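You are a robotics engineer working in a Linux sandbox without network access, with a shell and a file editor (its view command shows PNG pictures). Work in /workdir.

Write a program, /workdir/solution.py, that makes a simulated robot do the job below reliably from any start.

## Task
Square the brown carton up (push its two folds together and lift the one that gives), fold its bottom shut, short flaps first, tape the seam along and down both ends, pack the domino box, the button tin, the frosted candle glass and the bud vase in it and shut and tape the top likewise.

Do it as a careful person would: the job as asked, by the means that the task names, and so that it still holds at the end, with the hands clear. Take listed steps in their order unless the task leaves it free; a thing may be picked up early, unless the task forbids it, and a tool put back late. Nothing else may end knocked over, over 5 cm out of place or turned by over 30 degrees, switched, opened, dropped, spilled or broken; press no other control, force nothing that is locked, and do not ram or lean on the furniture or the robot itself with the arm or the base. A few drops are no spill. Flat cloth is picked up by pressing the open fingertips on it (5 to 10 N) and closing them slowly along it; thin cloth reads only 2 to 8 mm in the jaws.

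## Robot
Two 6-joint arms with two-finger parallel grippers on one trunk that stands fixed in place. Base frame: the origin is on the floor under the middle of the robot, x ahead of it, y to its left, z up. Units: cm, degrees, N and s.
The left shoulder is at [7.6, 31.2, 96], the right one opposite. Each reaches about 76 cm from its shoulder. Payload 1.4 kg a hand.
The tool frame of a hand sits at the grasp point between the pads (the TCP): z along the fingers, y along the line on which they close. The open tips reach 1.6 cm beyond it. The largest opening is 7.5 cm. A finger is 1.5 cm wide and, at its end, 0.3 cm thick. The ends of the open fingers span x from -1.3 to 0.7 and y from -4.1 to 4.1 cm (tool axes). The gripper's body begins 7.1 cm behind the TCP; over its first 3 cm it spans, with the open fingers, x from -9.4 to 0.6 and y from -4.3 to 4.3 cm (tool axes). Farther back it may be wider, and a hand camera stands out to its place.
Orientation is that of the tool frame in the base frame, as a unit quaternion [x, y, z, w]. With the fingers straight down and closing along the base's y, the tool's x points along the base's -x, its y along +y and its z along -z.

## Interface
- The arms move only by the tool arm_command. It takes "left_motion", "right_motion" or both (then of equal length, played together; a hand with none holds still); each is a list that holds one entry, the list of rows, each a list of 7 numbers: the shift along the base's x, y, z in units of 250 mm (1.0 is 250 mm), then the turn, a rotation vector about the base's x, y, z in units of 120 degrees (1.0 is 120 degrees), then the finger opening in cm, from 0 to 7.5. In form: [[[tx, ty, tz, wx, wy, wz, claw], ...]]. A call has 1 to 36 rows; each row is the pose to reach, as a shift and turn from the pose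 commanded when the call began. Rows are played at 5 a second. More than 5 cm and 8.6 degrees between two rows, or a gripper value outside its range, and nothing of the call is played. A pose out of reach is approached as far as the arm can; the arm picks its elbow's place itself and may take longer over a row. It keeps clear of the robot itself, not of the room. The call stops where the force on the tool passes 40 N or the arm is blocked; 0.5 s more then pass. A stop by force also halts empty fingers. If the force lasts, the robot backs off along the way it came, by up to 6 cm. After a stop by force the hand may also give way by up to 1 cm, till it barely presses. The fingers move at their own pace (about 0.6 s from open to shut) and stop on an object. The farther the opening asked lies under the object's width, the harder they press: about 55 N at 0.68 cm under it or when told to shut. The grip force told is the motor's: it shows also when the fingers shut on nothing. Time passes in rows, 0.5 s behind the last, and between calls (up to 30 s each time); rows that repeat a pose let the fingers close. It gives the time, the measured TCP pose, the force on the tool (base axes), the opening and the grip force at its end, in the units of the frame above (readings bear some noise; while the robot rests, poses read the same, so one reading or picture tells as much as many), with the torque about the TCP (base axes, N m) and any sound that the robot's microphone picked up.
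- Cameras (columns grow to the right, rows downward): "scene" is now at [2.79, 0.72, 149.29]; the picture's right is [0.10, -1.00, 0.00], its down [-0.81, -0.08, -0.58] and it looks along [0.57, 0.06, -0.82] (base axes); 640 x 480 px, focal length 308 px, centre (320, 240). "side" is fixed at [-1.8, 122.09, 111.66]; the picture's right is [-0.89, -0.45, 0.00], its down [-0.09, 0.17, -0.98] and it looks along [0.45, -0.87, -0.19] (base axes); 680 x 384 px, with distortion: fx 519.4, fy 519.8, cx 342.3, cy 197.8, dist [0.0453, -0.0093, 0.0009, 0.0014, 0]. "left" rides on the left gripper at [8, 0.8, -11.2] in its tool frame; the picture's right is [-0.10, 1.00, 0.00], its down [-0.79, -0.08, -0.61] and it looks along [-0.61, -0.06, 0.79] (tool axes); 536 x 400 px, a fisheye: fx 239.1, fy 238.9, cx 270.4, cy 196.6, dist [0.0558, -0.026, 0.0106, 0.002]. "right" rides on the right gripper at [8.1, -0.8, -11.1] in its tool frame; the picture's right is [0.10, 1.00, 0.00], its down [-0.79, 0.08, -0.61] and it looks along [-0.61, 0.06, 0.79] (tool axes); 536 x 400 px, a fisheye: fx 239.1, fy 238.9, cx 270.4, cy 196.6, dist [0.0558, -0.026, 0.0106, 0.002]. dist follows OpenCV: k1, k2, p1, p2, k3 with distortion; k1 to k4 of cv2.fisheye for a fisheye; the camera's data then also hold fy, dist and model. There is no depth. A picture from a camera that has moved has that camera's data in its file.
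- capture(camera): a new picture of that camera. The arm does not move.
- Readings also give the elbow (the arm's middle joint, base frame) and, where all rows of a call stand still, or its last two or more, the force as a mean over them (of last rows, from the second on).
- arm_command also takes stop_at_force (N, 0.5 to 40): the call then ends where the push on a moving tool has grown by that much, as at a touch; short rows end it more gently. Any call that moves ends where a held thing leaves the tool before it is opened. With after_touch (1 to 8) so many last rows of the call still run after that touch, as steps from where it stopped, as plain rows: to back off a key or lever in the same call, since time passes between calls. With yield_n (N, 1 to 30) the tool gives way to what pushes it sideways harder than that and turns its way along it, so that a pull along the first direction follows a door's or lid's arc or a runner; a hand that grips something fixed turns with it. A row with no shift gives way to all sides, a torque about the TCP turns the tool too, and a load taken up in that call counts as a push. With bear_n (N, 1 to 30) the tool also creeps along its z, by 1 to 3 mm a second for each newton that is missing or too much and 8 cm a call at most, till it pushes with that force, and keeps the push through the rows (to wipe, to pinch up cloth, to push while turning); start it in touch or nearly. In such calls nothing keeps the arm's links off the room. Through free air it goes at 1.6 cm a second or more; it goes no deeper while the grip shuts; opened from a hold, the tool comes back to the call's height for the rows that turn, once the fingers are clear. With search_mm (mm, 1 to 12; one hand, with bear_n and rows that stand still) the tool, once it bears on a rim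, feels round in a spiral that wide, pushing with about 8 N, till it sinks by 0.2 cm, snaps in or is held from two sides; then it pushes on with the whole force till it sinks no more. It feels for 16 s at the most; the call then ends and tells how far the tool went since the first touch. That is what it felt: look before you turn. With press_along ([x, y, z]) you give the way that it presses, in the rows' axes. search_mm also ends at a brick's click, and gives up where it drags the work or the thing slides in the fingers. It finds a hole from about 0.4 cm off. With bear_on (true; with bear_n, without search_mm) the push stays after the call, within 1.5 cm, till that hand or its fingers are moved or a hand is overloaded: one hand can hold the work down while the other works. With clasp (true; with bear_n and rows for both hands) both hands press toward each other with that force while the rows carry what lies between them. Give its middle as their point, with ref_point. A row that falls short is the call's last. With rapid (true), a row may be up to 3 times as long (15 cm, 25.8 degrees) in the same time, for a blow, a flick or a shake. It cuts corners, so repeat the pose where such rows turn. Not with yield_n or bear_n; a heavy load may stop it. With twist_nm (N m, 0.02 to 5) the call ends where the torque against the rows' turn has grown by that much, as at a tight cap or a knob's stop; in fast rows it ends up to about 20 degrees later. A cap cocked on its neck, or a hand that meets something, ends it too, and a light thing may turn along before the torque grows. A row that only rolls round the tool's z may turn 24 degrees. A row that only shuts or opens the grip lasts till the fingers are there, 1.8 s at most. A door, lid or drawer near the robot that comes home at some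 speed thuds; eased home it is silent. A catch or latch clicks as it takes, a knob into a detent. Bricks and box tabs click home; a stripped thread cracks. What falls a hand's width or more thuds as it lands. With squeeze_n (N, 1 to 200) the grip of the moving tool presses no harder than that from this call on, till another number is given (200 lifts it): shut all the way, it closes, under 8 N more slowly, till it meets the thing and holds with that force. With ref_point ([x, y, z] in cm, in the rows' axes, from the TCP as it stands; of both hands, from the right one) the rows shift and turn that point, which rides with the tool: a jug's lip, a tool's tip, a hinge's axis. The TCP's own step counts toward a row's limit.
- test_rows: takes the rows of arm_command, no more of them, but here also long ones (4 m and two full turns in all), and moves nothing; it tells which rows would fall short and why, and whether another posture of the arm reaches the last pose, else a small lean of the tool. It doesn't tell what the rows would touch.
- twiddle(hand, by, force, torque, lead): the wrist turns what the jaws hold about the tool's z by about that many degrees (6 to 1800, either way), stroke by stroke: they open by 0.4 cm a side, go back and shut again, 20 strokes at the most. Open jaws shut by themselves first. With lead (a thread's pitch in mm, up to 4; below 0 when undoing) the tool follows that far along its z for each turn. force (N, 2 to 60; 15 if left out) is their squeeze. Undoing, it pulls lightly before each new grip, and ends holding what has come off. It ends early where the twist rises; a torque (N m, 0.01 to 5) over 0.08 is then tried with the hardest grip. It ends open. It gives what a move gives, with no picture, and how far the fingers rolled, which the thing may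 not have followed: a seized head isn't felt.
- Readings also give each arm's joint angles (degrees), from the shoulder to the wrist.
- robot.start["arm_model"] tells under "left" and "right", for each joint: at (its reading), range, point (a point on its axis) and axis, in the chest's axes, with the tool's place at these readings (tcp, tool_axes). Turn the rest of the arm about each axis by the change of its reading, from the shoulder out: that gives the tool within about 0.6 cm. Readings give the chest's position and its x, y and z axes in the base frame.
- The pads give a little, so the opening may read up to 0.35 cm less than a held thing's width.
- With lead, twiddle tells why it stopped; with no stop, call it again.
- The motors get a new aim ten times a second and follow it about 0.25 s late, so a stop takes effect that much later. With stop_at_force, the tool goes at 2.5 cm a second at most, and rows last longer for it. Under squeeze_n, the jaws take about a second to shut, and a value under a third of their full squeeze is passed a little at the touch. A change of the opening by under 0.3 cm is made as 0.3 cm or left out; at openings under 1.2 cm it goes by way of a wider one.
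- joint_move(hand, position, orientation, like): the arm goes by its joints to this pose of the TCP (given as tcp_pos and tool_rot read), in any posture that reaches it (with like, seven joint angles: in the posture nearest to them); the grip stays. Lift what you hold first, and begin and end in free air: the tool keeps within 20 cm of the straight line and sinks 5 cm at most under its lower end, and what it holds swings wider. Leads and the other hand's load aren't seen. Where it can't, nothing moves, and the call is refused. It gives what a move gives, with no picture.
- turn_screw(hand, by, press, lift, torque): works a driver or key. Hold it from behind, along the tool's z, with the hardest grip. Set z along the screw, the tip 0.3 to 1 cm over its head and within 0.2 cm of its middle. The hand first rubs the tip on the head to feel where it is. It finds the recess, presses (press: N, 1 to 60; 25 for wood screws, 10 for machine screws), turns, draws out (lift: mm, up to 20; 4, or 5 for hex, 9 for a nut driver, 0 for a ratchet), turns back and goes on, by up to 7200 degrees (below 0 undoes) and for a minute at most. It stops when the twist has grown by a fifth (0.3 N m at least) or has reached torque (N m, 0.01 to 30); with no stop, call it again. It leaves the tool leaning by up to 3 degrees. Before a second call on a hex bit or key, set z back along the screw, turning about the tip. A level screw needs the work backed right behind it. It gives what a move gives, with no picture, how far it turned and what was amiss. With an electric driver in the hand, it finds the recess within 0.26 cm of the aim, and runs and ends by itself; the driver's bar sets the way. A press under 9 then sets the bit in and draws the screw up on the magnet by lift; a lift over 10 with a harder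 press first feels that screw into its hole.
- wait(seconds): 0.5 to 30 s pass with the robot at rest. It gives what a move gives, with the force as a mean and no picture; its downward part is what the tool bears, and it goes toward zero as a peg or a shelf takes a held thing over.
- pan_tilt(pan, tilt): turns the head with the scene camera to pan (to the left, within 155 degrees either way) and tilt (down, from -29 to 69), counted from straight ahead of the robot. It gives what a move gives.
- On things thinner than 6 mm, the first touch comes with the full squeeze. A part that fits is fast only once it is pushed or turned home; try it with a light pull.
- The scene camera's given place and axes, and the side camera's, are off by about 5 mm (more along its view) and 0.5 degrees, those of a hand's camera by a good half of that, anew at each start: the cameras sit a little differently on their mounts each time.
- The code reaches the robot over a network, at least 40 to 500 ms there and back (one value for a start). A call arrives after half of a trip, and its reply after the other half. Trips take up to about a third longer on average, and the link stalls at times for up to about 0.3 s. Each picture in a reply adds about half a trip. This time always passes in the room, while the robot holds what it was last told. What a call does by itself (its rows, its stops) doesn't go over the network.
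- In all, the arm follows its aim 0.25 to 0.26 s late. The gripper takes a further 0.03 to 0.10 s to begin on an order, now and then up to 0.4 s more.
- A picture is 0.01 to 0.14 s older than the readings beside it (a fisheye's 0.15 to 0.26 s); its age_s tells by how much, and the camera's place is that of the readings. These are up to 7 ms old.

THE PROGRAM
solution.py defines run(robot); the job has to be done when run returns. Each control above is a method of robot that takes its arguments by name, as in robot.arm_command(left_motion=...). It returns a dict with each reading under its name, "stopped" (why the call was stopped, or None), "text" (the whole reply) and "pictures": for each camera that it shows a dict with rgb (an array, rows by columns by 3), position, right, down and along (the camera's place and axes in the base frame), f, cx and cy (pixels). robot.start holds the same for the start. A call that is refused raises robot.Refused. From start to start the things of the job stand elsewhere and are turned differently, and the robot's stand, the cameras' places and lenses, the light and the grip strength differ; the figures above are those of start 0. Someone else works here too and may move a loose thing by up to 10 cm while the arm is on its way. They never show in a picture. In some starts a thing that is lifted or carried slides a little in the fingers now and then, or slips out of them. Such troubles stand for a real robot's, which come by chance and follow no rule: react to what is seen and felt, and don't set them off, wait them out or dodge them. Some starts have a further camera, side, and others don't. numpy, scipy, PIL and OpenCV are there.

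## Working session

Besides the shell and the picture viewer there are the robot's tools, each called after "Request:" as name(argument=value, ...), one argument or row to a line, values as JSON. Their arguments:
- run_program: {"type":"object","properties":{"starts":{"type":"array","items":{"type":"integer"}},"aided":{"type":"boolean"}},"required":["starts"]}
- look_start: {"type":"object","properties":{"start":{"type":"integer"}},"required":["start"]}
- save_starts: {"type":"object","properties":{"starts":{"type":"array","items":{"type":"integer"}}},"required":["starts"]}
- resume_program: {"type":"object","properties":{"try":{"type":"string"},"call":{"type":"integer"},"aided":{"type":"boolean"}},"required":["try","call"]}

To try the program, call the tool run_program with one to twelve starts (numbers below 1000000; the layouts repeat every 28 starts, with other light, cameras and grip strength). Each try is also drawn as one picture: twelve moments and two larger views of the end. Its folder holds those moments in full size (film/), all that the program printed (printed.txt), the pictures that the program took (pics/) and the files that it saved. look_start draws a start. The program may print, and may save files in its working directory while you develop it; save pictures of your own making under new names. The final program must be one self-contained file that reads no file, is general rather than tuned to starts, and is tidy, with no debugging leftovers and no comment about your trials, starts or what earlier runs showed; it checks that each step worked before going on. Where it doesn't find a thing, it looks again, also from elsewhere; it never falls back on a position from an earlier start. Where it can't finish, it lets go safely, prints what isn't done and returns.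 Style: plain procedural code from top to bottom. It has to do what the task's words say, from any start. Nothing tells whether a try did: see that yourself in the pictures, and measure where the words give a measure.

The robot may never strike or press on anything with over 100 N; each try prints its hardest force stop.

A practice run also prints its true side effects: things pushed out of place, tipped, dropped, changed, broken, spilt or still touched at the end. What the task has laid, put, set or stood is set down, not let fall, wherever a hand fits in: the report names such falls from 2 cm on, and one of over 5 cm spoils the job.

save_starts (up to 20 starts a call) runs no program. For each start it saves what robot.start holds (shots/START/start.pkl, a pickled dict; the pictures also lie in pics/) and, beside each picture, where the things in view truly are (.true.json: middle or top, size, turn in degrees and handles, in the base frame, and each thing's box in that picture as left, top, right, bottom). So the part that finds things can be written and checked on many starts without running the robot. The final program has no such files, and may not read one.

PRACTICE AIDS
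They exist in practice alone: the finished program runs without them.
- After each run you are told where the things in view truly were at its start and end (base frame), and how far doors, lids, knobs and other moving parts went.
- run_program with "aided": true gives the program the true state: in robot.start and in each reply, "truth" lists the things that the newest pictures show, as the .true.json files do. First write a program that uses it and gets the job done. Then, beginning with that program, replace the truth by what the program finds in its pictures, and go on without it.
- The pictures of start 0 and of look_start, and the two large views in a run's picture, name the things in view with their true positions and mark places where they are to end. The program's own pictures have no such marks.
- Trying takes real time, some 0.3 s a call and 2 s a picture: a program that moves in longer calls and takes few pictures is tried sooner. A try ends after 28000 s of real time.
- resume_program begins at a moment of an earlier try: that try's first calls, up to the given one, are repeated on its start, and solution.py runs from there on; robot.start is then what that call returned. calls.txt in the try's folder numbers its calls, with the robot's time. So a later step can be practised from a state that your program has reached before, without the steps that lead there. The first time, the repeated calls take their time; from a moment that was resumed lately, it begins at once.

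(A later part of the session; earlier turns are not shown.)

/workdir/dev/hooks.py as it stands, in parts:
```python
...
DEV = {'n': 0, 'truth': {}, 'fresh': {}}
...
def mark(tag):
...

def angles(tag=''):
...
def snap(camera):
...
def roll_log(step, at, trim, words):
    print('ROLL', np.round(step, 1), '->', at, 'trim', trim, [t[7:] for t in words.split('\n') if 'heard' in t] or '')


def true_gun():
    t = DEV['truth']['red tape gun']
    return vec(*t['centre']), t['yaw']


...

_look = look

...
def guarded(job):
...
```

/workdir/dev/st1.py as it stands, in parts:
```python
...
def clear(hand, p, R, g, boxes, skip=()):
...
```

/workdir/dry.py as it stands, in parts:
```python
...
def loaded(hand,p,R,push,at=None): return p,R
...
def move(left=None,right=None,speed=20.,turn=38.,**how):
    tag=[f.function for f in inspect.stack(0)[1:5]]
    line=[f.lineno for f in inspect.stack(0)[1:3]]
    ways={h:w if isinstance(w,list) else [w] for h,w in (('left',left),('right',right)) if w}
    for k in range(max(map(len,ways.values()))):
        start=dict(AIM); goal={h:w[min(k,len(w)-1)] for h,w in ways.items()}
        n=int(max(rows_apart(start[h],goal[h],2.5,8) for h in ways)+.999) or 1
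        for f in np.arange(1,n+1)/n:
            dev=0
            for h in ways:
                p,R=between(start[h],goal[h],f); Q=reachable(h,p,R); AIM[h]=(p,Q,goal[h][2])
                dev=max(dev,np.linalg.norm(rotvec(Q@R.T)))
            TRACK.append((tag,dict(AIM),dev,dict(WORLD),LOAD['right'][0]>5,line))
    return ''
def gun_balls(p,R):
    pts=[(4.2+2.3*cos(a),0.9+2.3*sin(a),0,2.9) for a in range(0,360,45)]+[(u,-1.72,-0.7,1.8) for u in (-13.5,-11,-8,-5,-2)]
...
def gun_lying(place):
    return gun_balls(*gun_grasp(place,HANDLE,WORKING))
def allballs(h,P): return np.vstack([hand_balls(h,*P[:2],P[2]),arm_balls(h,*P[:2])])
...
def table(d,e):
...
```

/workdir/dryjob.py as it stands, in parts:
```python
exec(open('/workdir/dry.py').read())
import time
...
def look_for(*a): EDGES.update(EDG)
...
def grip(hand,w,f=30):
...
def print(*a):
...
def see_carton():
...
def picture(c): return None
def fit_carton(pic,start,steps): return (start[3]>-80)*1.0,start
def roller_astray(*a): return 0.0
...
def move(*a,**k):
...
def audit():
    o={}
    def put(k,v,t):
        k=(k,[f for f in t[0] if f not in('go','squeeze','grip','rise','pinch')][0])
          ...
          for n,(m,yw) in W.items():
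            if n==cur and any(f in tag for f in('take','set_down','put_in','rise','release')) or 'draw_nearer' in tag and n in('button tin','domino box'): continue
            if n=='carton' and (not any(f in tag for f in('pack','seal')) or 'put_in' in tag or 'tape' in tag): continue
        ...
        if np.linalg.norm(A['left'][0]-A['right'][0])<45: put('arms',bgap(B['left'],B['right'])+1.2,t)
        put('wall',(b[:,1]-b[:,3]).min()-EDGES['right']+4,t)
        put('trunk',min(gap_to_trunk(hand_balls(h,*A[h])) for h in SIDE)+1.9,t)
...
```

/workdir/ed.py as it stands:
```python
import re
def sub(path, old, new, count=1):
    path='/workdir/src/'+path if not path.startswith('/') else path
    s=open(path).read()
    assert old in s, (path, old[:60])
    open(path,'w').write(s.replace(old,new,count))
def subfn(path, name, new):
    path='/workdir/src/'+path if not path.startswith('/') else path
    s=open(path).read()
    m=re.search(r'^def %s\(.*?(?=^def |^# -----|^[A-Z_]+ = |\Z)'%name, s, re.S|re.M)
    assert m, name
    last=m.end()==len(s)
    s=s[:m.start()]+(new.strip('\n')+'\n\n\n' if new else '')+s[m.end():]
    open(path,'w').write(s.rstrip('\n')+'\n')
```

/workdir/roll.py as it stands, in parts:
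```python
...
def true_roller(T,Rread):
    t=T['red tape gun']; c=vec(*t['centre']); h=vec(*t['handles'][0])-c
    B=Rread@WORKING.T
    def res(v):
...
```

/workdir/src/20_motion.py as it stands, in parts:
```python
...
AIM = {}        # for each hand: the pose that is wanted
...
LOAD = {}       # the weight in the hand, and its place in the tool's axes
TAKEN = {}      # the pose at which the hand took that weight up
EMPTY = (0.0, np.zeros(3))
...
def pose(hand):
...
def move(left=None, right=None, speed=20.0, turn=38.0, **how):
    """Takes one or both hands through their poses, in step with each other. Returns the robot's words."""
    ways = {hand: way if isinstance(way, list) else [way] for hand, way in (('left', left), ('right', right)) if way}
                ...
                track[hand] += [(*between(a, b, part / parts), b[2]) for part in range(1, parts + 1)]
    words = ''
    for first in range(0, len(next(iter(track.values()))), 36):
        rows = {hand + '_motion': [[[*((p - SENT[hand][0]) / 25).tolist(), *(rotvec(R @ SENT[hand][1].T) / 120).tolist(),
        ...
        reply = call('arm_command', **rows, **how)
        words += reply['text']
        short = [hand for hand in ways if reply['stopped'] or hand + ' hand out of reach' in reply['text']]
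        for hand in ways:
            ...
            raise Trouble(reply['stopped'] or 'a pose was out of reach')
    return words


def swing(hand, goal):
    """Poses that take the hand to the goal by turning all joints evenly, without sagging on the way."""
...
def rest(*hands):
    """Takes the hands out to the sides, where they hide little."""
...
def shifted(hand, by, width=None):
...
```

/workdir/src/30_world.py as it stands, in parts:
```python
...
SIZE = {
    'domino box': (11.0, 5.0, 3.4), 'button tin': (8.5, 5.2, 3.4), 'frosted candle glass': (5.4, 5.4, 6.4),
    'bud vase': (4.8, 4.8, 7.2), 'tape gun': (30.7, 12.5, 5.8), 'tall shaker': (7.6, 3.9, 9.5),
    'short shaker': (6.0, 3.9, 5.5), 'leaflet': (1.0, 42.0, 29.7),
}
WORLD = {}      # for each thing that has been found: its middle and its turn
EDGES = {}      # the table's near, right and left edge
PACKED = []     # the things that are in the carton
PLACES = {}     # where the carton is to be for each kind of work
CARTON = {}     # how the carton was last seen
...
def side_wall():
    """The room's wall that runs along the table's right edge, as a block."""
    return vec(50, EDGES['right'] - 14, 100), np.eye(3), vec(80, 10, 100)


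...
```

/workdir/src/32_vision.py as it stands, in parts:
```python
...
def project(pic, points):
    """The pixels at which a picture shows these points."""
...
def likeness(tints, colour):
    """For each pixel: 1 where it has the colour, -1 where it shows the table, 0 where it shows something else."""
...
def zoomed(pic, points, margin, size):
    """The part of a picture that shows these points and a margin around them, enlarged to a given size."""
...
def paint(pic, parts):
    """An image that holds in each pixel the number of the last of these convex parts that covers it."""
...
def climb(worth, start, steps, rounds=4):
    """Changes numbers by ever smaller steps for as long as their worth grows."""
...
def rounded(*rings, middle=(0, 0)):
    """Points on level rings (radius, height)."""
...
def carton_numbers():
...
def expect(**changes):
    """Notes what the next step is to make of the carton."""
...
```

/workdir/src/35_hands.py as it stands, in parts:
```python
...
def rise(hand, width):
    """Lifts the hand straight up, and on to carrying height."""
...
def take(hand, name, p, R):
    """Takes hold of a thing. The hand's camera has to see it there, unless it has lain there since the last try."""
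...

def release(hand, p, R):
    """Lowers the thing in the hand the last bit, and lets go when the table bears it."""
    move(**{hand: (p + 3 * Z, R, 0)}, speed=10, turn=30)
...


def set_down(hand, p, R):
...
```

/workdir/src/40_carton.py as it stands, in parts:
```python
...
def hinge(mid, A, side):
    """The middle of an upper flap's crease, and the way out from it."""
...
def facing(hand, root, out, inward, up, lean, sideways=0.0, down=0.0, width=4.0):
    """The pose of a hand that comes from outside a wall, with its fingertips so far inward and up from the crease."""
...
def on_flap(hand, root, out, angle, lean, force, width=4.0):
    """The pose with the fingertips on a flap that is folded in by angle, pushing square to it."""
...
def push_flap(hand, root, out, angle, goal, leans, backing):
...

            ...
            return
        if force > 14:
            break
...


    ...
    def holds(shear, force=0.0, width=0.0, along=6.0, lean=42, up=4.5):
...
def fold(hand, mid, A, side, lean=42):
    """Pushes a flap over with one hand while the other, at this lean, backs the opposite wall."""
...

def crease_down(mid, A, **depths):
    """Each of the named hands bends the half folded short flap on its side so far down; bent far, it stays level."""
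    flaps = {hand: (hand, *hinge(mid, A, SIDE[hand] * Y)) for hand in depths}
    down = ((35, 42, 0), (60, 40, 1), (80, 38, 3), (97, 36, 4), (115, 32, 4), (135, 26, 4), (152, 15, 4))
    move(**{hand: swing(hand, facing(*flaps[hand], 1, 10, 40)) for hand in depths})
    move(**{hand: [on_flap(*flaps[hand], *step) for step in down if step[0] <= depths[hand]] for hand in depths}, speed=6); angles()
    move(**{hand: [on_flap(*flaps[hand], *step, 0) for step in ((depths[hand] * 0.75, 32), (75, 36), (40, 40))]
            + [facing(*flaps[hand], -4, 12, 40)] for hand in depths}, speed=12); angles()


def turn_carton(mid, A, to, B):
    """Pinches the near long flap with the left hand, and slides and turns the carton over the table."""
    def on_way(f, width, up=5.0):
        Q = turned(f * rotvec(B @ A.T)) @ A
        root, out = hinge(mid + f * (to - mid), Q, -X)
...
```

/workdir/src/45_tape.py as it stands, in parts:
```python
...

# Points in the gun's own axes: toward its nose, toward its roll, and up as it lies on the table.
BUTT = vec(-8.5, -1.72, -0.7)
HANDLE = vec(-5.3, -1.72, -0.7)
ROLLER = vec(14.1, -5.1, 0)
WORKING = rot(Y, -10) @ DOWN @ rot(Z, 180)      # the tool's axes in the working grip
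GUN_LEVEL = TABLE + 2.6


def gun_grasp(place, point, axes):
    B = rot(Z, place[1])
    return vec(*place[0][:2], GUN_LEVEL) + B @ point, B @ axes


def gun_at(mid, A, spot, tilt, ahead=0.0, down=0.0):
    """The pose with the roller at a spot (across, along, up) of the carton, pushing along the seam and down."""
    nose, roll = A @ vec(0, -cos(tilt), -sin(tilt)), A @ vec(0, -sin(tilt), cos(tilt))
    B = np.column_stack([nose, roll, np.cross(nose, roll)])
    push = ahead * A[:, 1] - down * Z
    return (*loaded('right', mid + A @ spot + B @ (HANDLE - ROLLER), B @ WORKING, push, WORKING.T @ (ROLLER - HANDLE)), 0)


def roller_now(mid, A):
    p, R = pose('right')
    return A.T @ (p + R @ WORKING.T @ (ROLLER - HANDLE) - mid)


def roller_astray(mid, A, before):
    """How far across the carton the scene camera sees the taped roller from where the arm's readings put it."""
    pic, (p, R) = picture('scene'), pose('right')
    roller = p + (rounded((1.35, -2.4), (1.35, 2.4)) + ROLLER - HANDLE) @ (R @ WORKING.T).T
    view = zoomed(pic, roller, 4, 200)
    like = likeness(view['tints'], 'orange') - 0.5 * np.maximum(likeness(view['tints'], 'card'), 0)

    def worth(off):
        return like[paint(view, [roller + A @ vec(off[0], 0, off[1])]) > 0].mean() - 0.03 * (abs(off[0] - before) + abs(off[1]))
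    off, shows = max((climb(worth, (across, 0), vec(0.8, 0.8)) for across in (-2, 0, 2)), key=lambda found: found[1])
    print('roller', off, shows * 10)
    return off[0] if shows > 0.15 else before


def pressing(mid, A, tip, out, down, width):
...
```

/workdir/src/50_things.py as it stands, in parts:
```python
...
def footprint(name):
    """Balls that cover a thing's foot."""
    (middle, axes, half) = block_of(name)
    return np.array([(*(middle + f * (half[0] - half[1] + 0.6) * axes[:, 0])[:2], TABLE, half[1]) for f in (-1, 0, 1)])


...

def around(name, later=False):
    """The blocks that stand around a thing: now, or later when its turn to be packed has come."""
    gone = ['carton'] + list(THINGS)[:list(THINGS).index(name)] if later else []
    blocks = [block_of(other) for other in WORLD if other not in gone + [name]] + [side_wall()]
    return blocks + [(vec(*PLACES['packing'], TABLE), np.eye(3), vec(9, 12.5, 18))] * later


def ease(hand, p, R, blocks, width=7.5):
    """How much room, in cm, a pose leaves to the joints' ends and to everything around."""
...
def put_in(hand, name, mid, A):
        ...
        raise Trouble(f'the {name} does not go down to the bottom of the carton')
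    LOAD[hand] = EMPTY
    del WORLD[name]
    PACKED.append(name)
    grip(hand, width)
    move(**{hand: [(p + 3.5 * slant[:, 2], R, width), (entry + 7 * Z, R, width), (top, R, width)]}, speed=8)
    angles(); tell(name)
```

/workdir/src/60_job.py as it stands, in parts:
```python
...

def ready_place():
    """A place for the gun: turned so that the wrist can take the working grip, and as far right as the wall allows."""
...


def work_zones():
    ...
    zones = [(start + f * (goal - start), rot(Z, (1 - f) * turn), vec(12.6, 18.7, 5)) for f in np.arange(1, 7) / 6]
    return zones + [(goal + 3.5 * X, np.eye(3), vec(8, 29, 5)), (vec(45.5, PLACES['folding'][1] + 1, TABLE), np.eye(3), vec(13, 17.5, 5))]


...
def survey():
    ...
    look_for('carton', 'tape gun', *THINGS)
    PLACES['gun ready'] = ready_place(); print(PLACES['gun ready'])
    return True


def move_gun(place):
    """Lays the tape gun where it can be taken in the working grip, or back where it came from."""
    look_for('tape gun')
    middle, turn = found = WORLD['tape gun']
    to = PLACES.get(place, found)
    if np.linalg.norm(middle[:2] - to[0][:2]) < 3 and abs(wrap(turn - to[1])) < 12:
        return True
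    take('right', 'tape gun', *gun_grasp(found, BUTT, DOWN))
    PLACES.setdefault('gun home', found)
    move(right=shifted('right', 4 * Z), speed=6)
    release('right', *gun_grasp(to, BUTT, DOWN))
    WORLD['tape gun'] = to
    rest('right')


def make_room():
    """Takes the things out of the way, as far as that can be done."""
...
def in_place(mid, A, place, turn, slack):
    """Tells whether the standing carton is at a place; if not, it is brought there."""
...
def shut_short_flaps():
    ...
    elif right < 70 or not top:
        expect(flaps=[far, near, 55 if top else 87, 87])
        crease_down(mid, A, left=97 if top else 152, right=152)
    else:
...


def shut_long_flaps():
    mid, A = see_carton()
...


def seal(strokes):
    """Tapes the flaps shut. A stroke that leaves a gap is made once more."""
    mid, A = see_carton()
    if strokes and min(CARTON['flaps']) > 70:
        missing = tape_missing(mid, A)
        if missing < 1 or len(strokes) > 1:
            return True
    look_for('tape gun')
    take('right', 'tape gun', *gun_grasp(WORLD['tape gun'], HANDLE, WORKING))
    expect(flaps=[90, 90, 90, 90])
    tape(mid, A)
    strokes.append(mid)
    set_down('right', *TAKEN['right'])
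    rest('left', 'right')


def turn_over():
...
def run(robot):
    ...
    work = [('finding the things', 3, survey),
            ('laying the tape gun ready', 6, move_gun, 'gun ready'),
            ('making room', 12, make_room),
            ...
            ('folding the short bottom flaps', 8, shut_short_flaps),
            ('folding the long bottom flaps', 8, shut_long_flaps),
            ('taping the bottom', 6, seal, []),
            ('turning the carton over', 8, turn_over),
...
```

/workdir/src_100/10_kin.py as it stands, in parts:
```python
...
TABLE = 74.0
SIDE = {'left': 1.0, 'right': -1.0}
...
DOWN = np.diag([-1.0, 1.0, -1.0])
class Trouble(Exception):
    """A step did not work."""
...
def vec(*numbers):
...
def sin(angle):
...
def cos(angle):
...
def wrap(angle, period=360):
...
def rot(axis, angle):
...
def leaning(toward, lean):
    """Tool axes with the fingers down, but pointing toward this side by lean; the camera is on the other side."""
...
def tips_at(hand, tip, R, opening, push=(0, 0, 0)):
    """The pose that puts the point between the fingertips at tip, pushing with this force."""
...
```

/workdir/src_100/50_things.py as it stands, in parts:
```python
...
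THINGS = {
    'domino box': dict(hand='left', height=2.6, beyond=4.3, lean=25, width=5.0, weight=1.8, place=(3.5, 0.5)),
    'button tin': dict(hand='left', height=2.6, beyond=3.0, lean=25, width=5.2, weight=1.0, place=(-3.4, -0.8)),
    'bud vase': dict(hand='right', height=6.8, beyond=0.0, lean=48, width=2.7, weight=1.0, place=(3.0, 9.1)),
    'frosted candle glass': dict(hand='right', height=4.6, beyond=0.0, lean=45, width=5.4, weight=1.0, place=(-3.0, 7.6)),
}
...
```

```bash
cd /workdir && cp -r src src_102 && cat > e2.py <<'EOF'
from ed import *
sub('20_motion.py', '''Returns the robot's words."""''', '''Gives the sounds heard meanwhile."""''')
sub('20_motion.py', "    words = ''\n", "    sounds = ''\n")
sub('20_motion.py', "        words += reply['text']\n", "        sounds += str(reply.get('heard', ''))\n")
sub('20_motion.py', "    return words\n", "    return sounds\n")
sub('/workdir/dev/hooks.py', "[t[7:] for t in words.split('\\n') if 'heard' in t] or ''", "[words] if words else ''")
sub('30_world.py', "EDGES['right'] - 14, 100)", "EDGES['right'] - 11.5, 100)")
subfn('35_hands.py', 'release', '''
def let_go(hand, width):
    """Takes the push off a thing that has been set down, and opens the fingers."""
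    p, R, _ = AIM[hand]
    LOAD[hand] = EMPTY
    move(**{hand: (vec(*p[:2], max(p[2], pose(hand)[0][2] - 0.3)), R, 0)})
    grip(hand, width)


def lower(hand, p, R):
    """Lowers the thing in the hand the last bit, lets go when the table bears it, and rises."""
    move(**{hand: (p + 4 * Z, R, 0)}, speed=10, turn=30)
    move(**{hand: (p - 0.2 * Z, R, 0)}, speed=4)
    let_go(hand, 7.5)
    rise(hand, 7.5)
''')
sub('35_hands.py', "    release(hand, p, R)\n", "    lower(hand, p, R)\n")
sub('50_things.py', '''    LOAD[hand] = EMPTY
    del WORLD[name]
    PACKED.append(name)
    grip(hand, width)
''', '''    del WORLD[name]
    PACKED.append(name)
    let_go(hand, width)
''')
sub('40_carton.py', "(152, 15, 4))", "(152, 15, 4), (165, 9, 4))")
sub('40_carton.py', "if force > 14:", "if force > 17:")
sub('60_job.py', "left=97 if top else 152, right=152)", "left=97 if top else 165, right=165)")
sub('60_job.py', "55 if top else 87, 87])", "55 if top else 90, 90])")
subfn('60_job.py', 'shut_long_flaps', '''
def shut_long_flaps(folded):
    mid, A = see_carton()
    flaps, top = list(CARTON['flaps']), CARTON['shut']
    sides = [side for side in ((0, 1) if top else (1, 0)) if side not in folded or flaps[side] < 35]
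    if not sides:
        return True
    if not folded and not in_place(mid, A, *PLACES['top' if top else 'bottom'], 2.5):
        return False
    flaps[sides[0]] = 48
    expect(flaps=flaps)
    fold(('left', 'right')[sides[0]], mid, A, (X, -X)[sides[0]])
    folded.append(sides[0])
    rest('left', 'right')
''')
sub('60_job.py', "8, shut_long_flaps),", "8, shut_long_flaps, []),", 2)
subfn('60_job.py', 'ready_place', '''
def gun_ease(place, hold):
    return ease('right', *gun_grasp(place, *hold), [side_wall()])


def gun_place(turns, *holds):
    """A place for the gun, as far right as the wall and the wrist allow for these holds."""
    ahead = max(32.0, EDGES['near'] + 12)
    for aside, turn in itertools.product(np.arange(13, 24, 0.5), turns):
        middle = vec(ahead, EDGES['right'] + aside, 0) - rot(Z, turn) @ HANDLE
        if min(gun_ease((middle, turn + off), hold) for hold in holds for off in (-4, 4)) > 1.2:
            return middle[:2], turn
    raise Trouble('there is no place for the tape gun')
''')
sub('60_job.py', "    PLACES['gun ready'] = ready_place(); print(PLACES['gun ready'])\n",
"    PLACES.update({'gun aside': gun_place([5], CARRYING), 'gun ready': gun_place(range(10, 60, 2), CARRYING, WORKING)}); print(PLACES['gun aside'], PLACES['gun ready'])\n")
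subfn('60_job.py', 'move_gun', '''
def move_gun(place):
    """Lays the tape gun at one of its places. If it has come to lie a little askew there, the hand aims off the other way."""
    look_for('tape gun')
    middle, turn = found = WORLD['tape gun']
    to = PLACES.get(place, found)
    there, askew = np.linalg.norm(middle[:2] - to[0][:2]) < 3, wrap(turn - to[1])
    if there and abs(askew) < 15 and (place != 'gun ready' or gun_ease(found, WORKING) > 0.5):
        return True
    take('right', 'tape gun', *gun_grasp(found, *CARRYING))
    PLACES.setdefault('gun home', found)
    move(right=shifted('right', 4 * Z), speed=6)
    lower('right', *gun_grasp((to[0], to[1] - np.clip(askew, -10, 10) * there), *CARRYING))
    WORLD['tape gun'] = to
    rest('right')
''')
sub('60_job.py', "('laying the tape gun ready', 6, move_gun, 'gun ready')", "('laying the tape gun aside', 6, move_gun, 'gun aside')")
subfn('60_job.py', 'seal', '''
def seal(strokes):
    """Tapes the flaps shut. While the tape leaves a gap, one more stroke is made a little to the side."""
    mid, A = see_carton()
    if strokes and min(CARTON['flaps'][:2]) > 70 and tape_missing(mid, A) < 1:
        return True
    if len(strokes) > 3 or not move_gun('gun ready'):
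        return False
    take('right', 'tape gun', *gun_grasp(WORLD['tape gun'], *WORKING))
    move(right=shifted('right', 4 * Z), speed=6)
    move(right=shifted('right', 18 * Z), speed=12)
    tape(*see_carton(), bias=(0, -0.6, 0.6, 0)[len(strokes)])
    strokes.append(mid)
    set_down('right', *TAKEN['right'])
    rest('left', 'right')
''')
sub('60_job.py', "6, seal, []", "11, seal, []", 2)
s=open('/workdir/src/45_tape.py').read()
s=s[:s.index('# Points in')]+'''# Points in the gun's own axes: toward its nose, toward its roll, and up as it lies on the table.
HANDLE = vec(-5.3, -1.72, -0.7)
ROLLER = vec(14.1, -5.1, 0)
# The two holds on the gun: the point that is gripped, and the tool's axes.
CARRYING = (vec(-8.5, -1.72, -0.7), DOWN)
WORKING = (HANDLE, rot(Y, -10) @ DOWN @ rot(Z, 180))


def gun_grasp(place, point, axes):
    B = rot(Z, place[1])
    return vec(*place[0][:2], TABLE + 2.6) + B @ point, B @ axes


def gun_at(mid, A, spot, tilt, ahead=0.0, down=0.0):
    """The pose with the roller at a spot (across, along, up) of the carton, pushing along the seam and down."""
    nose, roll = A @ vec(0, -cos(tilt), -sin(tilt)), A @ vec(0, -sin(tilt), cos(tilt))
    B = np.column_stack([nose, roll, np.cross(nose, roll)])
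    push = ahead * A[:, 1] - down * Z
    return (*loaded('right', mid + A @ spot + B @ (HANDLE - ROLLER), B @ WORKING[1], push, WORKING[1].T @ (ROLLER - HANDLE)), 0)


def on_gun(points):
    """Where the arm's readings put these points of the gun in the hand."""
    p, R = pose('right')
    return p + (points - HANDLE) @ WORKING[1] @ R.T


def roller_astray(pic, A):
    """How far across the carton a picture shows the taped roller from where the arm's readings put it."""
    roller = on_gun(ROLLER + rounded((1.35, -2.4), (1.35, 2.4)))
    view = zoomed(pic, roller, 4, 200)
    like = likeness(view['tints'], 'orange') - 0.5 * np.maximum(likeness(view['tints'], 'card'), 0)

    def worth(off):
        return like[paint(view, [roller + A @ vec(off[0], 0, off[1])]) > 0].mean() - 0.03 * np.abs(off).sum()
    off, shows = max((climb(worth, (across, 0), vec(0.8, 0.8)) for across in (-2, 0, 2)), key=lambda found: found[1])
    print('roller', off, shows * 10)
    return off[0] + 0.45 if shows > 0.08 else 0.0


def tape_missing(mid, A):
    """How many cm of the seam and of the near end show no tape."""
    pic = picture('scene')
    line = [(0, along, 5.6) for along in np.arange(-10.5, 10.6, 0.5)] + [(0, 11.4, up) for up in np.arange(2, 4.6, 0.5)]
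    pixels = project(pic, mid + (np.array(line)[:, None] + np.arange(-1.0, 1.1, 0.5)[:, None] * X) @ A.T).astype(np.float32)
    tape = cv2.remap(likeness(pic['tints'], 'orange').astype(np.float32), pixels[..., 0], pixels[..., 1], cv2.INTER_LINEAR)
    print('tape', ''.join('%d' % np.clip(5 * (v + 1), 0, 9) for v in tape.mean(1)))
    return 0.5 * (tape.mean(1) < 0.3).sum()


def tape(mid, A, bias):
    """Holds the flaps shut and runs the gun up the far end, along the seam and down the near end.

    Before each edge the push is taken off, or the soft arm would fling the roller over it."""
    aside = np.zeros(3)     # where the readings put the roller when it is truly at the carton's middle
    trim = np.zeros(3)      # how much farther the arm has to be sent to get there
    sounds = []

    def go(along, up, tilt, ahead=0.0, down=0.0, free=(0, 0)):
        spot = vec(0, along, up)
        sounds.append(move(right=gun_at(mid, A, spot + aside + trim, tilt, ahead, down), speed=5, turn=20))
        at = A.T @ (on_gun(ROLLER) - mid) - aside
        trim[:] = np.clip(trim + np.clip(spot - at, -2, 2) * vec(0.4, *free), -2.5, 2.5)
        roll_log((along, up, tilt, ahead, down), at, trim, sounds[-1])
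        if abs(at[0]) > 3 or (down and at[2] < 4):
            raise Trouble('the roller has left the seam')
        return at

    def pressing(tip, out, down, width):
        return tips_at('left', mid + A @ tip, leaning(-A @ out, 47), width, -down * Z)

    def astride_seam(along, up, down, width):
        return pressing(vec(0, along, up), rot(Z, -24) @ Y, down, width)

    def beside_seam(across, up, down):
        return pressing(vec(across, -2, up), X, down, 6)

    # Shut the flaps, and see where the carton and the roller have got to.
    move(right=swing('right', gun_at(mid, A, vec(0, -15, 14), 80)), left=swing('left', astride_seam(6, 16, 0, 7.5)), speed=12, turn=30)
    move(left=[astride_seam(6, *step) for step in ((9.5, 0, 7.5), (7.5, 10, 7.5), (6, 16, 6), (6, 18, 5.5))], speed=6); angles()
    go(-10.5, 8.5, 80)
    go(-10.5, 8.0, 80)
    pic = picture('scene')
    _, shows, numbers = fit_carton(pic, vec(*carton_numbers()[:4], 90, 90, 90, 90))
    print('held', shows * 10, numbers, numbers[:3] - carton_numbers()[:3])
    if shows < 0.6:
        raise Trouble('the flaps do not lie shut')
    aside[0] = bias - roller_astray(pic, A)
    expect(mid=numbers[:2], turn=numbers[2], flaps=[90, 90, 90, 90])
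    mid, A = vec(*numbers[:2], mid[2]), rot(Z, numbers[2]); mark('aim')

    # The far end. The tape is heard to rip off the roll; if it is not, the roller is too far to one side.
    go(-15, 7, 82)
    for dodge in (0, -1.1, 2.2):
        aside[0] += dodge
        go(-14.5, 0, 84)
        go(-14.5, -1.2, 84, free=(0, 0.6))
        sounds.clear()
        at, up = go(-12.6, -1.2, 84, 7), -1.2
        while at[2] < 2.2 and up < 7:
            up += 1
            at = go(-12.6, up, 84, 7)
        if 'rip' in ''.join(sounds):
            break
        go(-13.5, up, 84)
    else:
        raise Trouble('the tape does not stick to the far end')
    reach = np.clip(at[1] + 11.4, -1.5, 1.5)
    while at[2] < 5.8 and up < 12:
        at = go(-12.6, up, 83, 1.5)
        up += 0.8

    # The seam. Halfway, the left hand makes way for the gun.
    aside[1] = reach
    for _ in range(4):
        if go(-9.6, 6.9, 80, 0, 0.5, (0.6, 0))[1] > -9.9:
            break
    for along, tilt, down in ((-9.4, 77, 4), (-9.2, 75, 8), (-6, 73, 9), (-3, 72, 9)):
        at = go(along, 6.7, tilt, 0, down, (0.6, 0))
    aside += vec(0.35, 0, at[2] - 6.45); mark('half')
    move(left=[astride_seam(7, 6, 0, 5.5), astride_seam(8, 8.5, 0, 5.5)], speed=8); angles()
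    move(left=[shifted('left', 12 * A[:, 0], 6), beside_seam(13, 10, 0)])
    move(left=[beside_seam(6, 8, 0), beside_seam(6, 6, 0), beside_seam(6, 6, 22)], speed=6); angles()
    for along, tilt in ((3, 55), (7, 46), (10.8, 41)):
        go(along, 6.7, tilt, 0, 9, (0.6, 0))

    # The near end, and a tilt that brings the blade to the tape.
    aside[0] -= 0.45
    go(12.8, 6.7, 40, 0, 2)
    for along, up in ((14.2, 6.7), (14.2, 3.8), (13.4, 3.6)):
        go(along, up, 38, free=(0.6, 0.6 * (up < 5)))
    trim[0] -= 0.6
    go(12.6, 3.6, 38, -7, 0, (0, 0.6))
    for up in (1.5, 0.2, 0.2, 0.2):
        if go(12.6, up, 41, -7, 0, (0, 0.6))[2] < 0.7:
            break
    for tilt in (46, 51):
        go(12.6, 0.3, tilt, -6)
    move(right=[gun_at(mid, A, aside + vec(0, 16, 2), 50)], speed=5)
    move(right=[gun_at(mid, A, vec(0, 17, 13), 55), gun_at(mid, A, vec(-22, 12, 16), 55)], speed=12)
    move(left=[beside_seam(6, 6, 0), beside_seam(9, 14, 0)], speed=8); angles()
'''
open('/workdir/src/45_tape.py','w').write(s)
for f in ('ns.py','dry.py','roll.py'):
    t=open('/workdir/'+f).read().replace('WORKING.T','WORKING[1].T').replace('gun_grasp(place,HANDLE,WORKING)','gun_grasp(place,*WORKING)'); open('/workdir/'+f,'w').write(t)
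t=open('/workdir/dev/hooks.py').read(); t=t[:t.index('def true_gun')]+t[t.index('_look = look'):]; open('/workdir/dev/hooks.py','w').write(t)
t=open('/workdir/dryjob.py').read()
t=t.replace("def fit_carton(pic,start,steps): return (start[3]>-80)*1.0,start","def fit_carton(pic,start): return 1,1,start")
t=t.replace("'release'","'lower','let_go'").replace("EDGES['right']+4,t","EDGES['right']+3.3,t")
open('/workdir/dryjob.py','w').write(t)
t=open('/workdir/dry.py').read().replace("    return ''\n","    return 'rip'\n"); open('/workdir/dry.py','w').write(t)
EOF
python e2.py && cat > t.py <<'EOF'
from ns import *
for d in (0,5,10,15):
    EDGES.update(near=18+d,right=-62,left=58)
    a,b=gun_place([5], CARRYING), gun_place(range(10, 60, 2), CARRYING, WORKING)
    print(d,a,b,[round(gun_ease((b[0],b[1]+o),WORKING),1) for o in (-12,-8,-4,0,4,8,12)])
for d,e in ((15,-5),(15,-10)):
    EDGES.update(near=18+d,right=-62+e,left=58)
    a,b=gun_place([5], CARRYING), gun_place(range(10, 60, 2), CARRYING, WORKING)
    print(d,e,a,b,[round(gun_ease((b[0],b[1]+o),WORKING),1) for o in (-12,-8,-4,0,4,8,12)])
EOF
./py t.py
```

```text
0 (array([ 37.13, -46.82]), 5) (array([ 36.14, -44.77]), 24) [np.float64(-6.0), np.float64(-4.9), np.float64(1.3), np.float64(1.3), np.float64(1.3), np.float64(0.7), np.float64(0.0)]
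5 (array([ 40.13, -46.82]), 5) (array([ 38.87, -44.49]), 28) [np.float64(-5.9), np.float64(-4.8), np.float64(1.3), np.float64(1.3), np.float64(1.3), np.float64(0.7), np.float64(0.0)]
10 (array([ 45.13, -46.82]), 5) (array([ 43.43, -44.11]), 34) [np.float64(-5.7), np.float64(-4.6), np.float64(1.3), np.float64(1.3), np.float64(1.3), np.float64(0.7), np.float64(0.1)]
15 (array([ 50.13, -46.82]), 5) (array([ 48.12, -43.88]), 38) [np.float64(-5.7), np.float64(-4.6), np.float64(1.3), np.float64(1.3), np.float64(1.3), np.float64(0.9), np.float64(0.4)]
15 -5 (array([ 50.13, -51.82]), 5) (array([ 48.58, -49.23]), 32) [np.float64(-5.9), np.float64(-4.8), np.float64(1.3), np.float64(1.3), np.float64(1.3), np.float64(0.8), np.float64(0.2)]
15 -10 (array([ 50.13, -56.82]), 5) (array([ 48.87, -54.49]), 28) [np.float64(-5.7), np.float64(-4.6), np.float64(1.3), np.float64(1.3), np.float64(1.3), np.float64(0.6), np.float64(0.0)]
```

```bash
cd /workdir && cat > e3.py <<'EOF'
from ed import *
sub('60_job.py', "for off in (-4, 4)", "for off in (-6, 3)")
subfn('30_world.py','block_of','''
def block_of(name, place=None):
    """The middle, axes and half sizes of a block round a thing, where it stands or at another place."""
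    (middle, turn), size = place or WORLD[name], vec(*SIZE[name])
    axes = rot(Z, turn) @ rot(Y, 30 * (name == 'leaflet'))
    return vec(*middle[:2], TABLE) + axes[:, 2] * size[2] / 2, axes, size / 2
''')
subfn('50_things.py','around','''
def around(name, later=False):
    """The blocks that stand around a thing: now, or later when its turn to be packed has come."""
    gone = ['carton', 'tape gun'] + list(THINGS)[:list(THINGS).index(name)] if later else []
    come = [(vec(*PLACES['packing'], TABLE), np.eye(3), vec(9, 12.5, 18)), block_of('tape gun', PLACES['gun ready'])] if later else []
    return [block_of(other) for other in WORLD if other not in gone + [name]] + come + [side_wall()]
''')
sub('60_job.py', """    return zones + [(goal + 3.5 * X, np.eye(3), vec(8, 29, 5)), (vec(45.5, PLACES['folding'][1] + 1, TABLE), np.eye(3), vec(13, 17.5, 5))]""",
"""    return zones + [(goal + 3.5 * X, np.eye(3), vec(8, 29, 5)), (vec(45.5, PLACES['folding'][1] + 1, TABLE), np.eye(3), vec(13, 17.5, 5)),
                    block_of('tape gun', PLACES['gun ready'])]""")
EOF
python e3.py; (./py dryjob.py 0 1 2 3 4 5 6 7 8 9 10 11 12 13 > v/d1.txt 2>&1 & ./py dryjob.py 14 15 16 17 18 19 20 21 22 23 24 25 26 27 > v/d2.txt 2>&1; wait); cat v/d1.txt v/d2.txt | cut -c1-330
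```

```text
0 (15, -5) ok 4s se:bud  se:fros drag se:butt | arms/fold_first@977 1.2, arms/crease_down@1009 0.4, dev/put_in@1399 -21.0
1 (0, 0) ok 7s se:domi se:bud  se:fros drag se:butt | arms/fold_first@977 1.3, arms/crease_down@1009 0.3, tall shak/tip_over@1059 1.1, dev/put_in@1399 -21.0
2 (15, 0) ok 4s drag se:domi se:butt se:fros | tall shak/square_up@844 1.3, arms/fold_first@977 1.2, arms/crease_down@1009 0.4, dev/put_in@1399 -21.0
3 (0, 0) ok 5s se:domi se:bud  se:fros drag | arms/fold_first@977 1.3, arms/crease_down@1009 0.3, tall shak/tip_over@1059 1.1, dev/put_in@1399 -21.0
4 (0, 0) ok 7s se:butt se:bud  se:fros drag se:domi | arms/fold_first@977 1.3, arms/crease_down@1009 0.3, tall shak/tip_over@1059 1.1, dev/put_in@1399 -21.0
5 (10, 0) ok 3s se:domi se:bud  drag | arms/fold_first@977 1.3, arms/crease_down@1009 0.3, carton/take@753 0.8, carton/pack@732 1.1, dev/put_in@1399 -21.0
6 (15, 0) ok 4s drag se:domi se:butt se:fros | arms/fold_first@977 1.2, arms/crease_down@1009 0.4, dev/put_in@1399 -21.0
7 (15, -10) ok 17s se:domi se:fros drag draw:butt se:bud  se:butt | arms/fold_first@977 0.8, arms/crease_down@1009 0.5, carton/take@753 -0.6, carton/shift@732 -0.1
8 (15, -5) ok 15s se:fros drag se:bud  draw:butt se:butt | arms/fold_first@977 1.2, arms/crease_down@1009 0.4, dev/put_in@1399 -21.0
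9 (10, 0) ok 5s se:bud  drag se:domi se:butt | arms/fold_first@977 1.3, arms/crease_down@1009 0.3, dev/put_in@1399 -21.0
10 (15, -5) ok 14s se:fros drag se:domi se:bud  draw:butt se:butt | arms/fold_first@977 1.2, arms/crease_down@1009 0.4
11 (10, 0) ok 5s se:bud  drag se:domi se:butt | arms/fold_first@977 1.3, arms/crease_down@1009 0.3, dev/put_in@1399 -21.0
12 (15, -5) ok 4s se:butt drag se:domi | arms/fold_first@977 1.2, arms/crease_down@1009 0.4, dev/put_in@1399 -21.0
13 (15, -5) ok 6s drag se:domi se:fros se:butt | arms/fold_first@977 1.2, arms/crease_down@1009 0.4, dev/put_in@1399 -21.0
14 (10, 0) ok 5s se:butt se:bud  se:fros drag drag drag | tall shak/square_up@845 1.3, arms/fold_first@977 1.3, arms/crease_down@1009 0.3, dev/put_in@1399 -21.0
15 (5, 0) ok 6s se:butt se:bud  se:fros drag | tall shak/square_up@845 1.3, arms/fold_first@977 1.3, arms/crease_down@1009 0.3, dev/put_in@1399 -21.0
16 (5, 0) ok 5s se:butt se:bud  se:fros drag | tall shak/square_up@845 1.3, arms/fold_first@977 1.3, arms/crease_down@1009 0.3, dev/put_in@1399 -21.0
17 (0, 0) ok 5s se:bud  se:fros drag | arms/fold_first@977 1.3, arms/crease_down@1009 0.3, tall shak/tip_over@1059 1.1, dev/put_in@1399 -21.0
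18 (10, 0) ok 5s se:bud  se:fros drag se:domi | arms/fold_first@977 1.3, arms/crease_down@1009 0.3, dev/put_in@1399 -21.0
19 (15, -10) ok 4s drag se:butt | arms/fold_first@977 0.8, arms/crease_down@1009 0.5, dev/put_in@1399 -24.0
20 (15, -10) ok 4s se:butt drag se:fros | tall shak/take@758 1.3, button ti/take@758 1.1, arms/fold_first@977 0.8, arms/crease_down@1009 0.5, dev/put_in@1399 -24.0
21 (0, 0) ok 7s se:domi se:butt se:bud  se:fros drag | tall shak/take@758 1.4, arms/fold_first@977 1.3, arms/crease_down@1009 0.3, tall shak/tip_over@1059 1.1, dev/put_in@1399 -21.0
22 (0, 0) ok 6s se:butt se:bud  se:fros drag | arms/fold_first@977 1.3, arms/crease_down@1009 0.3, tall shak/tip_over@1059 1.1, dev/put_in@1399 -21.0
23 (0, 0) ok 5s se:butt se:bud  se:fros drag | arms/fold_first@977 1.3, arms/crease_down@1009 0.3, tall shak/tip_over@1059 1.1, dev/put_in@1399 -21.0
24 (0, 0) ok 5s se:butt se:fros drag se:domi | arms/fold_first@977 1.3, arms/crease_down@1009 0.3, tall shak/tip_over@1059 1.1, dev/put_in@1399 -21.0
25 (15, -5) ok 4s se:fros drag se:domi se:bud  | bud vase/drag@817 1.3, arms/fold_first@977 1.2, arms/crease_down@1009 0.4, dev/put_in@1399 -21.0
26 (10, 0) ok 5s se:fros drag se:domi se:butt | arms/fold_first@977 1.3, arms/crease_down@1009 0.3, dev/put_in@1399 -21.0
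27 (10, 0) ok 5s se:bud  drag se:domi se:butt se:fros | tall shak/square_up@845 1.3, arms/fold_first@977 1.3, arms/crease_down@1009 0.3, dev/put_in@1399 -21.0
```

```bash
cd /workdir && cat > e4.py <<'EOF'
from ed import *
subfn('40_carton.py','crease_down','''
def crease_down(mid, A, **depths):
    """Each of the named hands bends the half folded short flap on its side so far down; bent far, it stays level."""
    flaps = {hand: (hand, *hinge(mid, A, SIDE[hand] * Y)) for hand in depths}
    down = ((35, 42, 0), (60, 40, 1), (80, 38, 3), (97, 36, 4), (115, 32, 4), (135, 26, 4))
    move(**{hand: swing(hand, facing(*flaps[hand], 1, 10, 40)) for hand in depths})
    move(**{hand: [on_flap(*flaps[hand], *step) for step in down if step[0] <= depths[hand]] for hand in depths}, speed=6); angles()
    for hand in depths:
        if depths[hand] > 135:
            move(**{hand: [on_flap(*flaps[hand], *step) for step in ((152, 15, 4), (depths[hand], 9, 4))]}, speed=6); angles()
            move(**{hand: [on_flap(*flaps[hand], *step) for step in ((152, 15, 1), (130, 27, 1))]}, speed=10)
    move(**{hand: [on_flap(*flaps[hand], *step, 0) for step in ((min(depths[hand] * 0.8, 110), 32), (75, 36), (40, 40))]
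            + [facing(*flaps[hand], -4, 12, 40)] for hand in depths}, speed=12); angles()
''')
EOF
python e4.py; ./py dryjob.py 2 3 19 | cut -c1-250
cat > dev/ends.py <<'EOF'
def ends():
    mid, A = see_carton()
    for hand in SIDE:
        out = SIDE[hand] * A[:, 1]
        move(**{hand: swing(hand, (vec(*(mid + 21 * out)[:2], 88), leaning(-out, 15), 7.5))})
        snap(hand)
    rest('left', 'right')
_turn_over = turn_over
def turn_over():
    done = _turn_over()
    if done: ends()
    return done
DEV['last'] = 14
run = guarded(run)
EOF
python build.py dev/ends.py 102_start30 162
```

```text
2 (15, 0) ok 4s drag se:domi se:butt se:fros | tall shak/square_up@844 1.3, arms/fold_first@977 1.2, dev/put_in@1403 -21.0
3 (0, 0) ok 6s se:domi se:bud  se:fros drag | arms/fold_first@977 1.3, tall shak/tip_over@1063 1.1, dev/put_in@1403 -21.0
19 (15, -10) ok 6s drag se:butt | arms/fold_first@977 0.8, dev/put_in@1403 -24.0
```

Request:
resume_program(
  try="102_start30",
  call=162,
  aided=true,
)

```text
start 30: the program ran to its end; ended at 600 s after 224 calls; force stops 0; side effects: none; picture: runs/103_start30/film.png
truly, at the start (base frame, cm): brown carton middle [45.9, 0.6, 74.2], turned -94.0 degrees; domino box middle [76.9, 38.0, 75.7], turned -177.0 degrees; brown carton inside top [41.4, 0.9, 81.8], turned -94.0 degrees; button tin middle [66.2, 24.9, 75.7], turned 152.0 degrees; frosted candle glass middle [71.4, -9.8, 77.2], turned 155.0 degrees; bud vase middle [73.3, -26.9, 77.6], turned -66.0 degrees; brown carton back bottom flap middle [35.9, -13.7, 75.1], turned to 0.0 degrees (shut 90.0, open 0.0); brown carton front bottom flap middle [37.0, 1.2, 74.2], turned to 0.0 degrees (shut 90.0, open 0.0); brown carton left bottom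 flap middle [37.6, 4.7, 74.8], turned to 0.0 degrees (shut 90.0, open 0.0); short shaker middle [42.5, 40.0, 76.7], turned -101.0 degrees; brown carton back wall middle [44.7, -14.4, 75.1], turned to 178.0 degrees (shut 90.0, open 0.0); brown carton left wall middle [46.1, 4.1, 74.8], turned to 2.0 degrees (shut 90.0, open 0.0); tall shaker middle [46.5, 26.0, 78.7], turned -81.0 degrees; brown carton back top flap middle [53.6, -15.0, 75.1], turned to 0.0 degrees (shut 90.0, open 0.0); brown carton front top flap middle [54.7, -0.1, 74.2], turned to 0.0 degrees (shut 90.0, open 0.0); brown carton left top flap middle [54.6, 3.4, 74.8], turned to 0.0 degrees (shut 90.0, open 0.0)
truly, at the end (base frame, cm): brown carton middle [43.8, -7.6, 86.6], turned -13.0 degrees; domino box middle [57.1, 43.1, 75.7], turned 169.0 degrees; brown carton inside top [45.5, -0.1, 91.1], turned -13.0 degrees; button tin middle [57.4, 28.4, 75.7], turned 151.0 degrees; frosted candle glass middle [66.4, -17.7, 77.2], turned 152.0 degrees; bud vase middle [66.3, -31.7, 77.6], turned -97.0 degrees; short shaker middle [42.5, 40.0, 76.7], turned -101.0 degrees; tall shaker middle [46.5, 26.0, 78.7], turned -81.0 degrees; red tape gun middle [54.9, -40.7, 76.9], turned 8.0 degrees; brown carton front bottom flap middle [44.4, -4.9, 94.4], turned to 46.1 degrees (shut 90.0, open 0.0); brown carton back bottom flap middle [47.2, 4.6, 94.4], turned to 45.4 degrees (shut 90.0, open 0.0); brown carton back wall middle [47.8, 7.3, 86.6], turned to 92.6 degrees (shut 90.0, open 0.0); brown carton left bottom flap middle [38.6, 1.3, 91.3], turned to 90.8 degrees (shut 90.0, open 0.0); brown carton left wall middle [34.9, 2.3, 86.6], turned to 87.4 degrees (shut 90.0, open 0.0)
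truly, parts that move: brown carton back bottom flap turns from 90 (shut) to 0 (open) degrees: 0 at the start, -5 to 90.3 on the way, 45.4 at the end; brown carton front bottom flap turns from 90 (shut) to 0 (open) degrees: 0 at the start, -7.1 to 90.3 on the way, 46.1 at the end; brown carton left bottom flap turns from 90 (shut) to 0 (open) degrees: 0 at the start, 0 to 171.8 on the way, 90.8 at the end; brown carton back wall turns from 90 (shut) to 0 (open) degrees: 178 at the start, 51.2 to 178 on the way, 92.6 at the end; brown carton left wall turns from 90 (shut) to 0 (open) degrees: 2 at the start, 2 to 128.8 on the way, 87.4 at the end; brown carton back top flap turns from 90 (shut) to 0 (open) degrees: 0 at the start, -0.1 to 3.9 on the way, -0.1 at the end; brown carton front top flap turns from 90 (shut) to 0 (open) degrees: 0 at the start, -0.8 to 5.2 on the way, 1.2 at the end; brown carton left top flap turns from 90 (shut) to 0 (open) degrees: 0 at the start, -1.4 to 0 on the way, -1.3 at the end
GAVE UP seal
```

```bash
cd /workdir && grep -v '^#' runs/103_start30/log.txt | grep -v '^    push' | cut -c1-170 | head -75
```

```text
MARK 11 shut_short_flaps  162 t=280
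    see 10598/0.98 10133/0.98 (2) [45.4 -5.4 86.6] turn 2.8 shear -2.0 flaps [1.0, -6.0, 74.0, 58.0] ERR [ 0.6  0.2 -0.1] -0.5 max 1.1
     wall 86.6 bot -1 -1 64 58
     wall 87.4 bot -2 -2 142 140 [44.8 -5.7 86.6] 1.1
     wall 87.5 bot -2 -2 172 143 [44.8 -5.5 86.6] 1.5
     wall 86.1 bot -2 -2 142 162 [44.7 -6.8 86.6] 0.4
     wall 87.3 bot -1 -1 104 104 [44.6 -6.1 86.6] 1.1
MARK 11 shut_short_flaps  171 t=301
    see 10547/0.98 10439/0.98 (2) [45.2 -5.9 86.6] turn 3.6 shear -2.0 flaps [1.0, -6.0, 89.0, 94.0] ERR [0.5 0.2 0.1] -0.0 max 0.8
     wall 87.3 bot -1 -1 - 104
MARK 12 shut_long_flaps  172 t=301
    see 10561/0.99 (1) [45.2 -5.9 86.6] turn 3.4 shear -2.0 flaps [1.0, -6.0, 90.0, 94.0] ERR [0.5 0.2 0.1] -0.2 max 0.8
     wall 87.3 bot -1 -1 - 104
     wall 87.4 bot -2 -1 100 100 [45.2 -6.1 86.6] 0.0
     wall 87.4 bot -2 -1 100 100 [45.4  0.1 86.7] 72.2
     wall 87.4 bot -2 -1 100 100 [45.4  0.2 86.6] 73.0
MARK 12 shut_long_flaps  180 t=321
    see 6919/0.97 4002/0.54 (2) [45.6  0.2 86.6] turn 74.9 shear -2.0 flaps [-1.0, 2.0, 98.0, 98.0] ERR [0.2 0.1 0. ] -0.0 max 0.4
     wall 87.4 bot -2 -1 100 - [45.4  0.2 86.6] 73.0
     wall 87.7 bot 8 6 91 88 [45.6 -0.4 86.7] 73.3
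     wall 87.4 bot 11 7 91 88 [45.5 -0.2 86.8] 73.0
     wall 87.4 bot 14 7 91 88 [45.6 -0.1 86.8] 73.3
     wall 87.4 bot 18 7 91 88 [45.6 -0.1 86.8] 73.3
     wall 87.4 bot 22 6 91 88 [45.6 -0.1 86.7] 73.3
     wall 87.4 bot 24 6 91 88 [45.6 -0.1 86.7] 72.6
     wall 87.4 bot 25 6 91 88 [45.6 -0.1 86.6] 72.6
     wall 87.4 bot 29 6 91 88 [45.6 -0.1 86.6] 72.6
     wall 87.4 bot 41 6 91 88 [45.6 -0.1 86.6] 72.6
     wall 87.4 bot 55 6 91 88 [45.6 -0.1 86.6] 72.6
     wall 87.4 bot 65 6 91 88 [45.6 -0.1 86.6] 72.6
     wall 87.4 bot 87 6 91 89 [45.6 -0.1 86.6] 72.6
     wall 87.4 bot 90 6 91 90 [45.6  0.1 86.6] 72.6
     wall 87.4 bot 46 1 91 89 [45.7  0.6 86.6] 72.5
MARK 12 shut_long_flaps  199 t=348
    see 7615/0.98 7488/0.98 (2) [46.1  0.7 86.6] turn 74.9 shear -2.0 flaps [2.0, 48.0, 90.0, 92.0] ERR [ 0.4  0.1 -0. ] -0.0 max 0.5
     wall 87.4 bot 46 1 91 - [45.7  0.6 86.6] 72.5
     wall 87.4 bot 46 8 91 89 [45.8  0.8 86.7] 73.3
     wall 87.4 bot 46 9 91 88 [45.8  0.8 87. ] 73.3
     wall 87.4 bot 46 14 91 88 [45.8  0.7 87. ] 73.2
     wall 87.4 bot 46 19 91 88 [45.8  0.7 87. ] 73.2
     wall 87.4 bot 46 23 91 88 [45.9  0.6 87. ] 73.0
     wall 87.4 bot 46 25 91 88 [45.8  0.6 86.8] 73.0
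     wall 87.4 bot 46 25 91 88 [45.8  0.6 86.8] 73.0
     wall 87.4 bot 46 28 91 88 [45.8  0.6 86.8] 73.0
     wall 87.4 bot 46 40 91 88 [45.8  0.6 86.7] 73.3
     wall 87.4 bot 46 58 91 89 [45.8  0.6 86.6] 73.3
     wall 87.4 bot 46 67 91 89 [45.8  0.6 86.6] 73.0
     wall 87.4 bot 46 90 91 90 [45.8  0.4 86.6] 73.0
     wall 87.4 bot 46 45 91 90 [45.8 -0.1 86.6] 75.0
MARK 12 shut_long_flaps  217 t=374
    see 6862/0.98 6589/0.91 (2) [46.2 -0.1 86.6] turn 77.1 shear -2.0 flaps [47.0, 48.0, 88.0, 92.0] ERR [ 0.3  0.1 -0. ] 0.1 max 0.5
     wall 87.4 bot 46 45 91 - [45.8 -0.1 86.6] 75.0
MARK 13 seal  218 t=374
    see 6863/0.98 (1) [46.2  0.  86.6] turn 77.3 shear -2.0 flaps [47.0, 48.0, 88.0, 91.0] ERR [ 0.3  0.2 -0. ] 0.2 max 0.5
     wall 87.4 bot 46 45 91 - [45.8 -0.1 86.6] 75.0
    look box [0.8, 0.1] 0; tin [0.2, 0.0] 8; vase [0.5, -0.3]; glass [0.5, -0.1]; tall [0.7, 0.2] -4; short [0.7, 0.2] 1; gun [0.2, 0.2] 0
hand sees tape gun 6.6 [ 0.4 -0.4] 0.0
width tape gun 21.8
    red tape gun c=[47.6, -46.0, 76.9] y=37.0 t=0
MARK 13 seal  232 t=393
    see 6855/0.98 (1) [46.2  0.  86.6] turn 77.7 shear -2.0 flaps [47.0, 48.0, 88.0, 91.0] ERR [ 0.3  0.2 -0. ] 0.6 max 0.5
     wall 87.4 bot 46 45 91 - [45.8 -0.1 86.6] 75.0
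    look box [0.7, 0.1] 1; tin [0.2, 0.0] 8; vase [0.5, -0.3]; glass [0.5, -0.1]; tall [0.7, 0.2] -8; short [0.7, 0.2] -0; gun [0.3, 0.3] 0
hand sees tape gun 6.4 [-0.2 -0.9] 0.0
width tape gun 21.8
    red tape gun c=[47.6, -45.9, 76.9] y=37.0 t=0
MARK 13 seal  246 t=412
    see 6872/0.98 (1) [46.2  0.  86.6] turn 77.5 shear -2.0 flaps [47.0, 47.0, 88.0, 91.0] ERR [ 0.3  0.2 -0. ] 0.4 max 0.5
     wall 87.4 bot 46 45 91 - [45.8 -0.1 86.6] 75.0
    look box [0.8, 0.1] 0; tin [0.2, 0.0] 8; vase [0.5, -0.3]; glass [0.5, -0.1]; tall [0.7, 0.2] -4; short [0.7, 0.1] 1; gun [0.3, 0.1] -0
hand sees tape gun 6.8 [ 0.3 -0.5] 0.0
width tape gun 21.8
    red tape gun c=[47.2, -46.1, 76.9] y=38.0 t=0
MARK 13 seal  260 t=430
    see 6870/0.98 (1) [46.2  0.  86.6] turn 77.5 shear -2.0 flaps [47.0, 47.0, 88.0, 91.0] ERR [ 0.3  0.2 -0. ] 0.4 max 0.5
```

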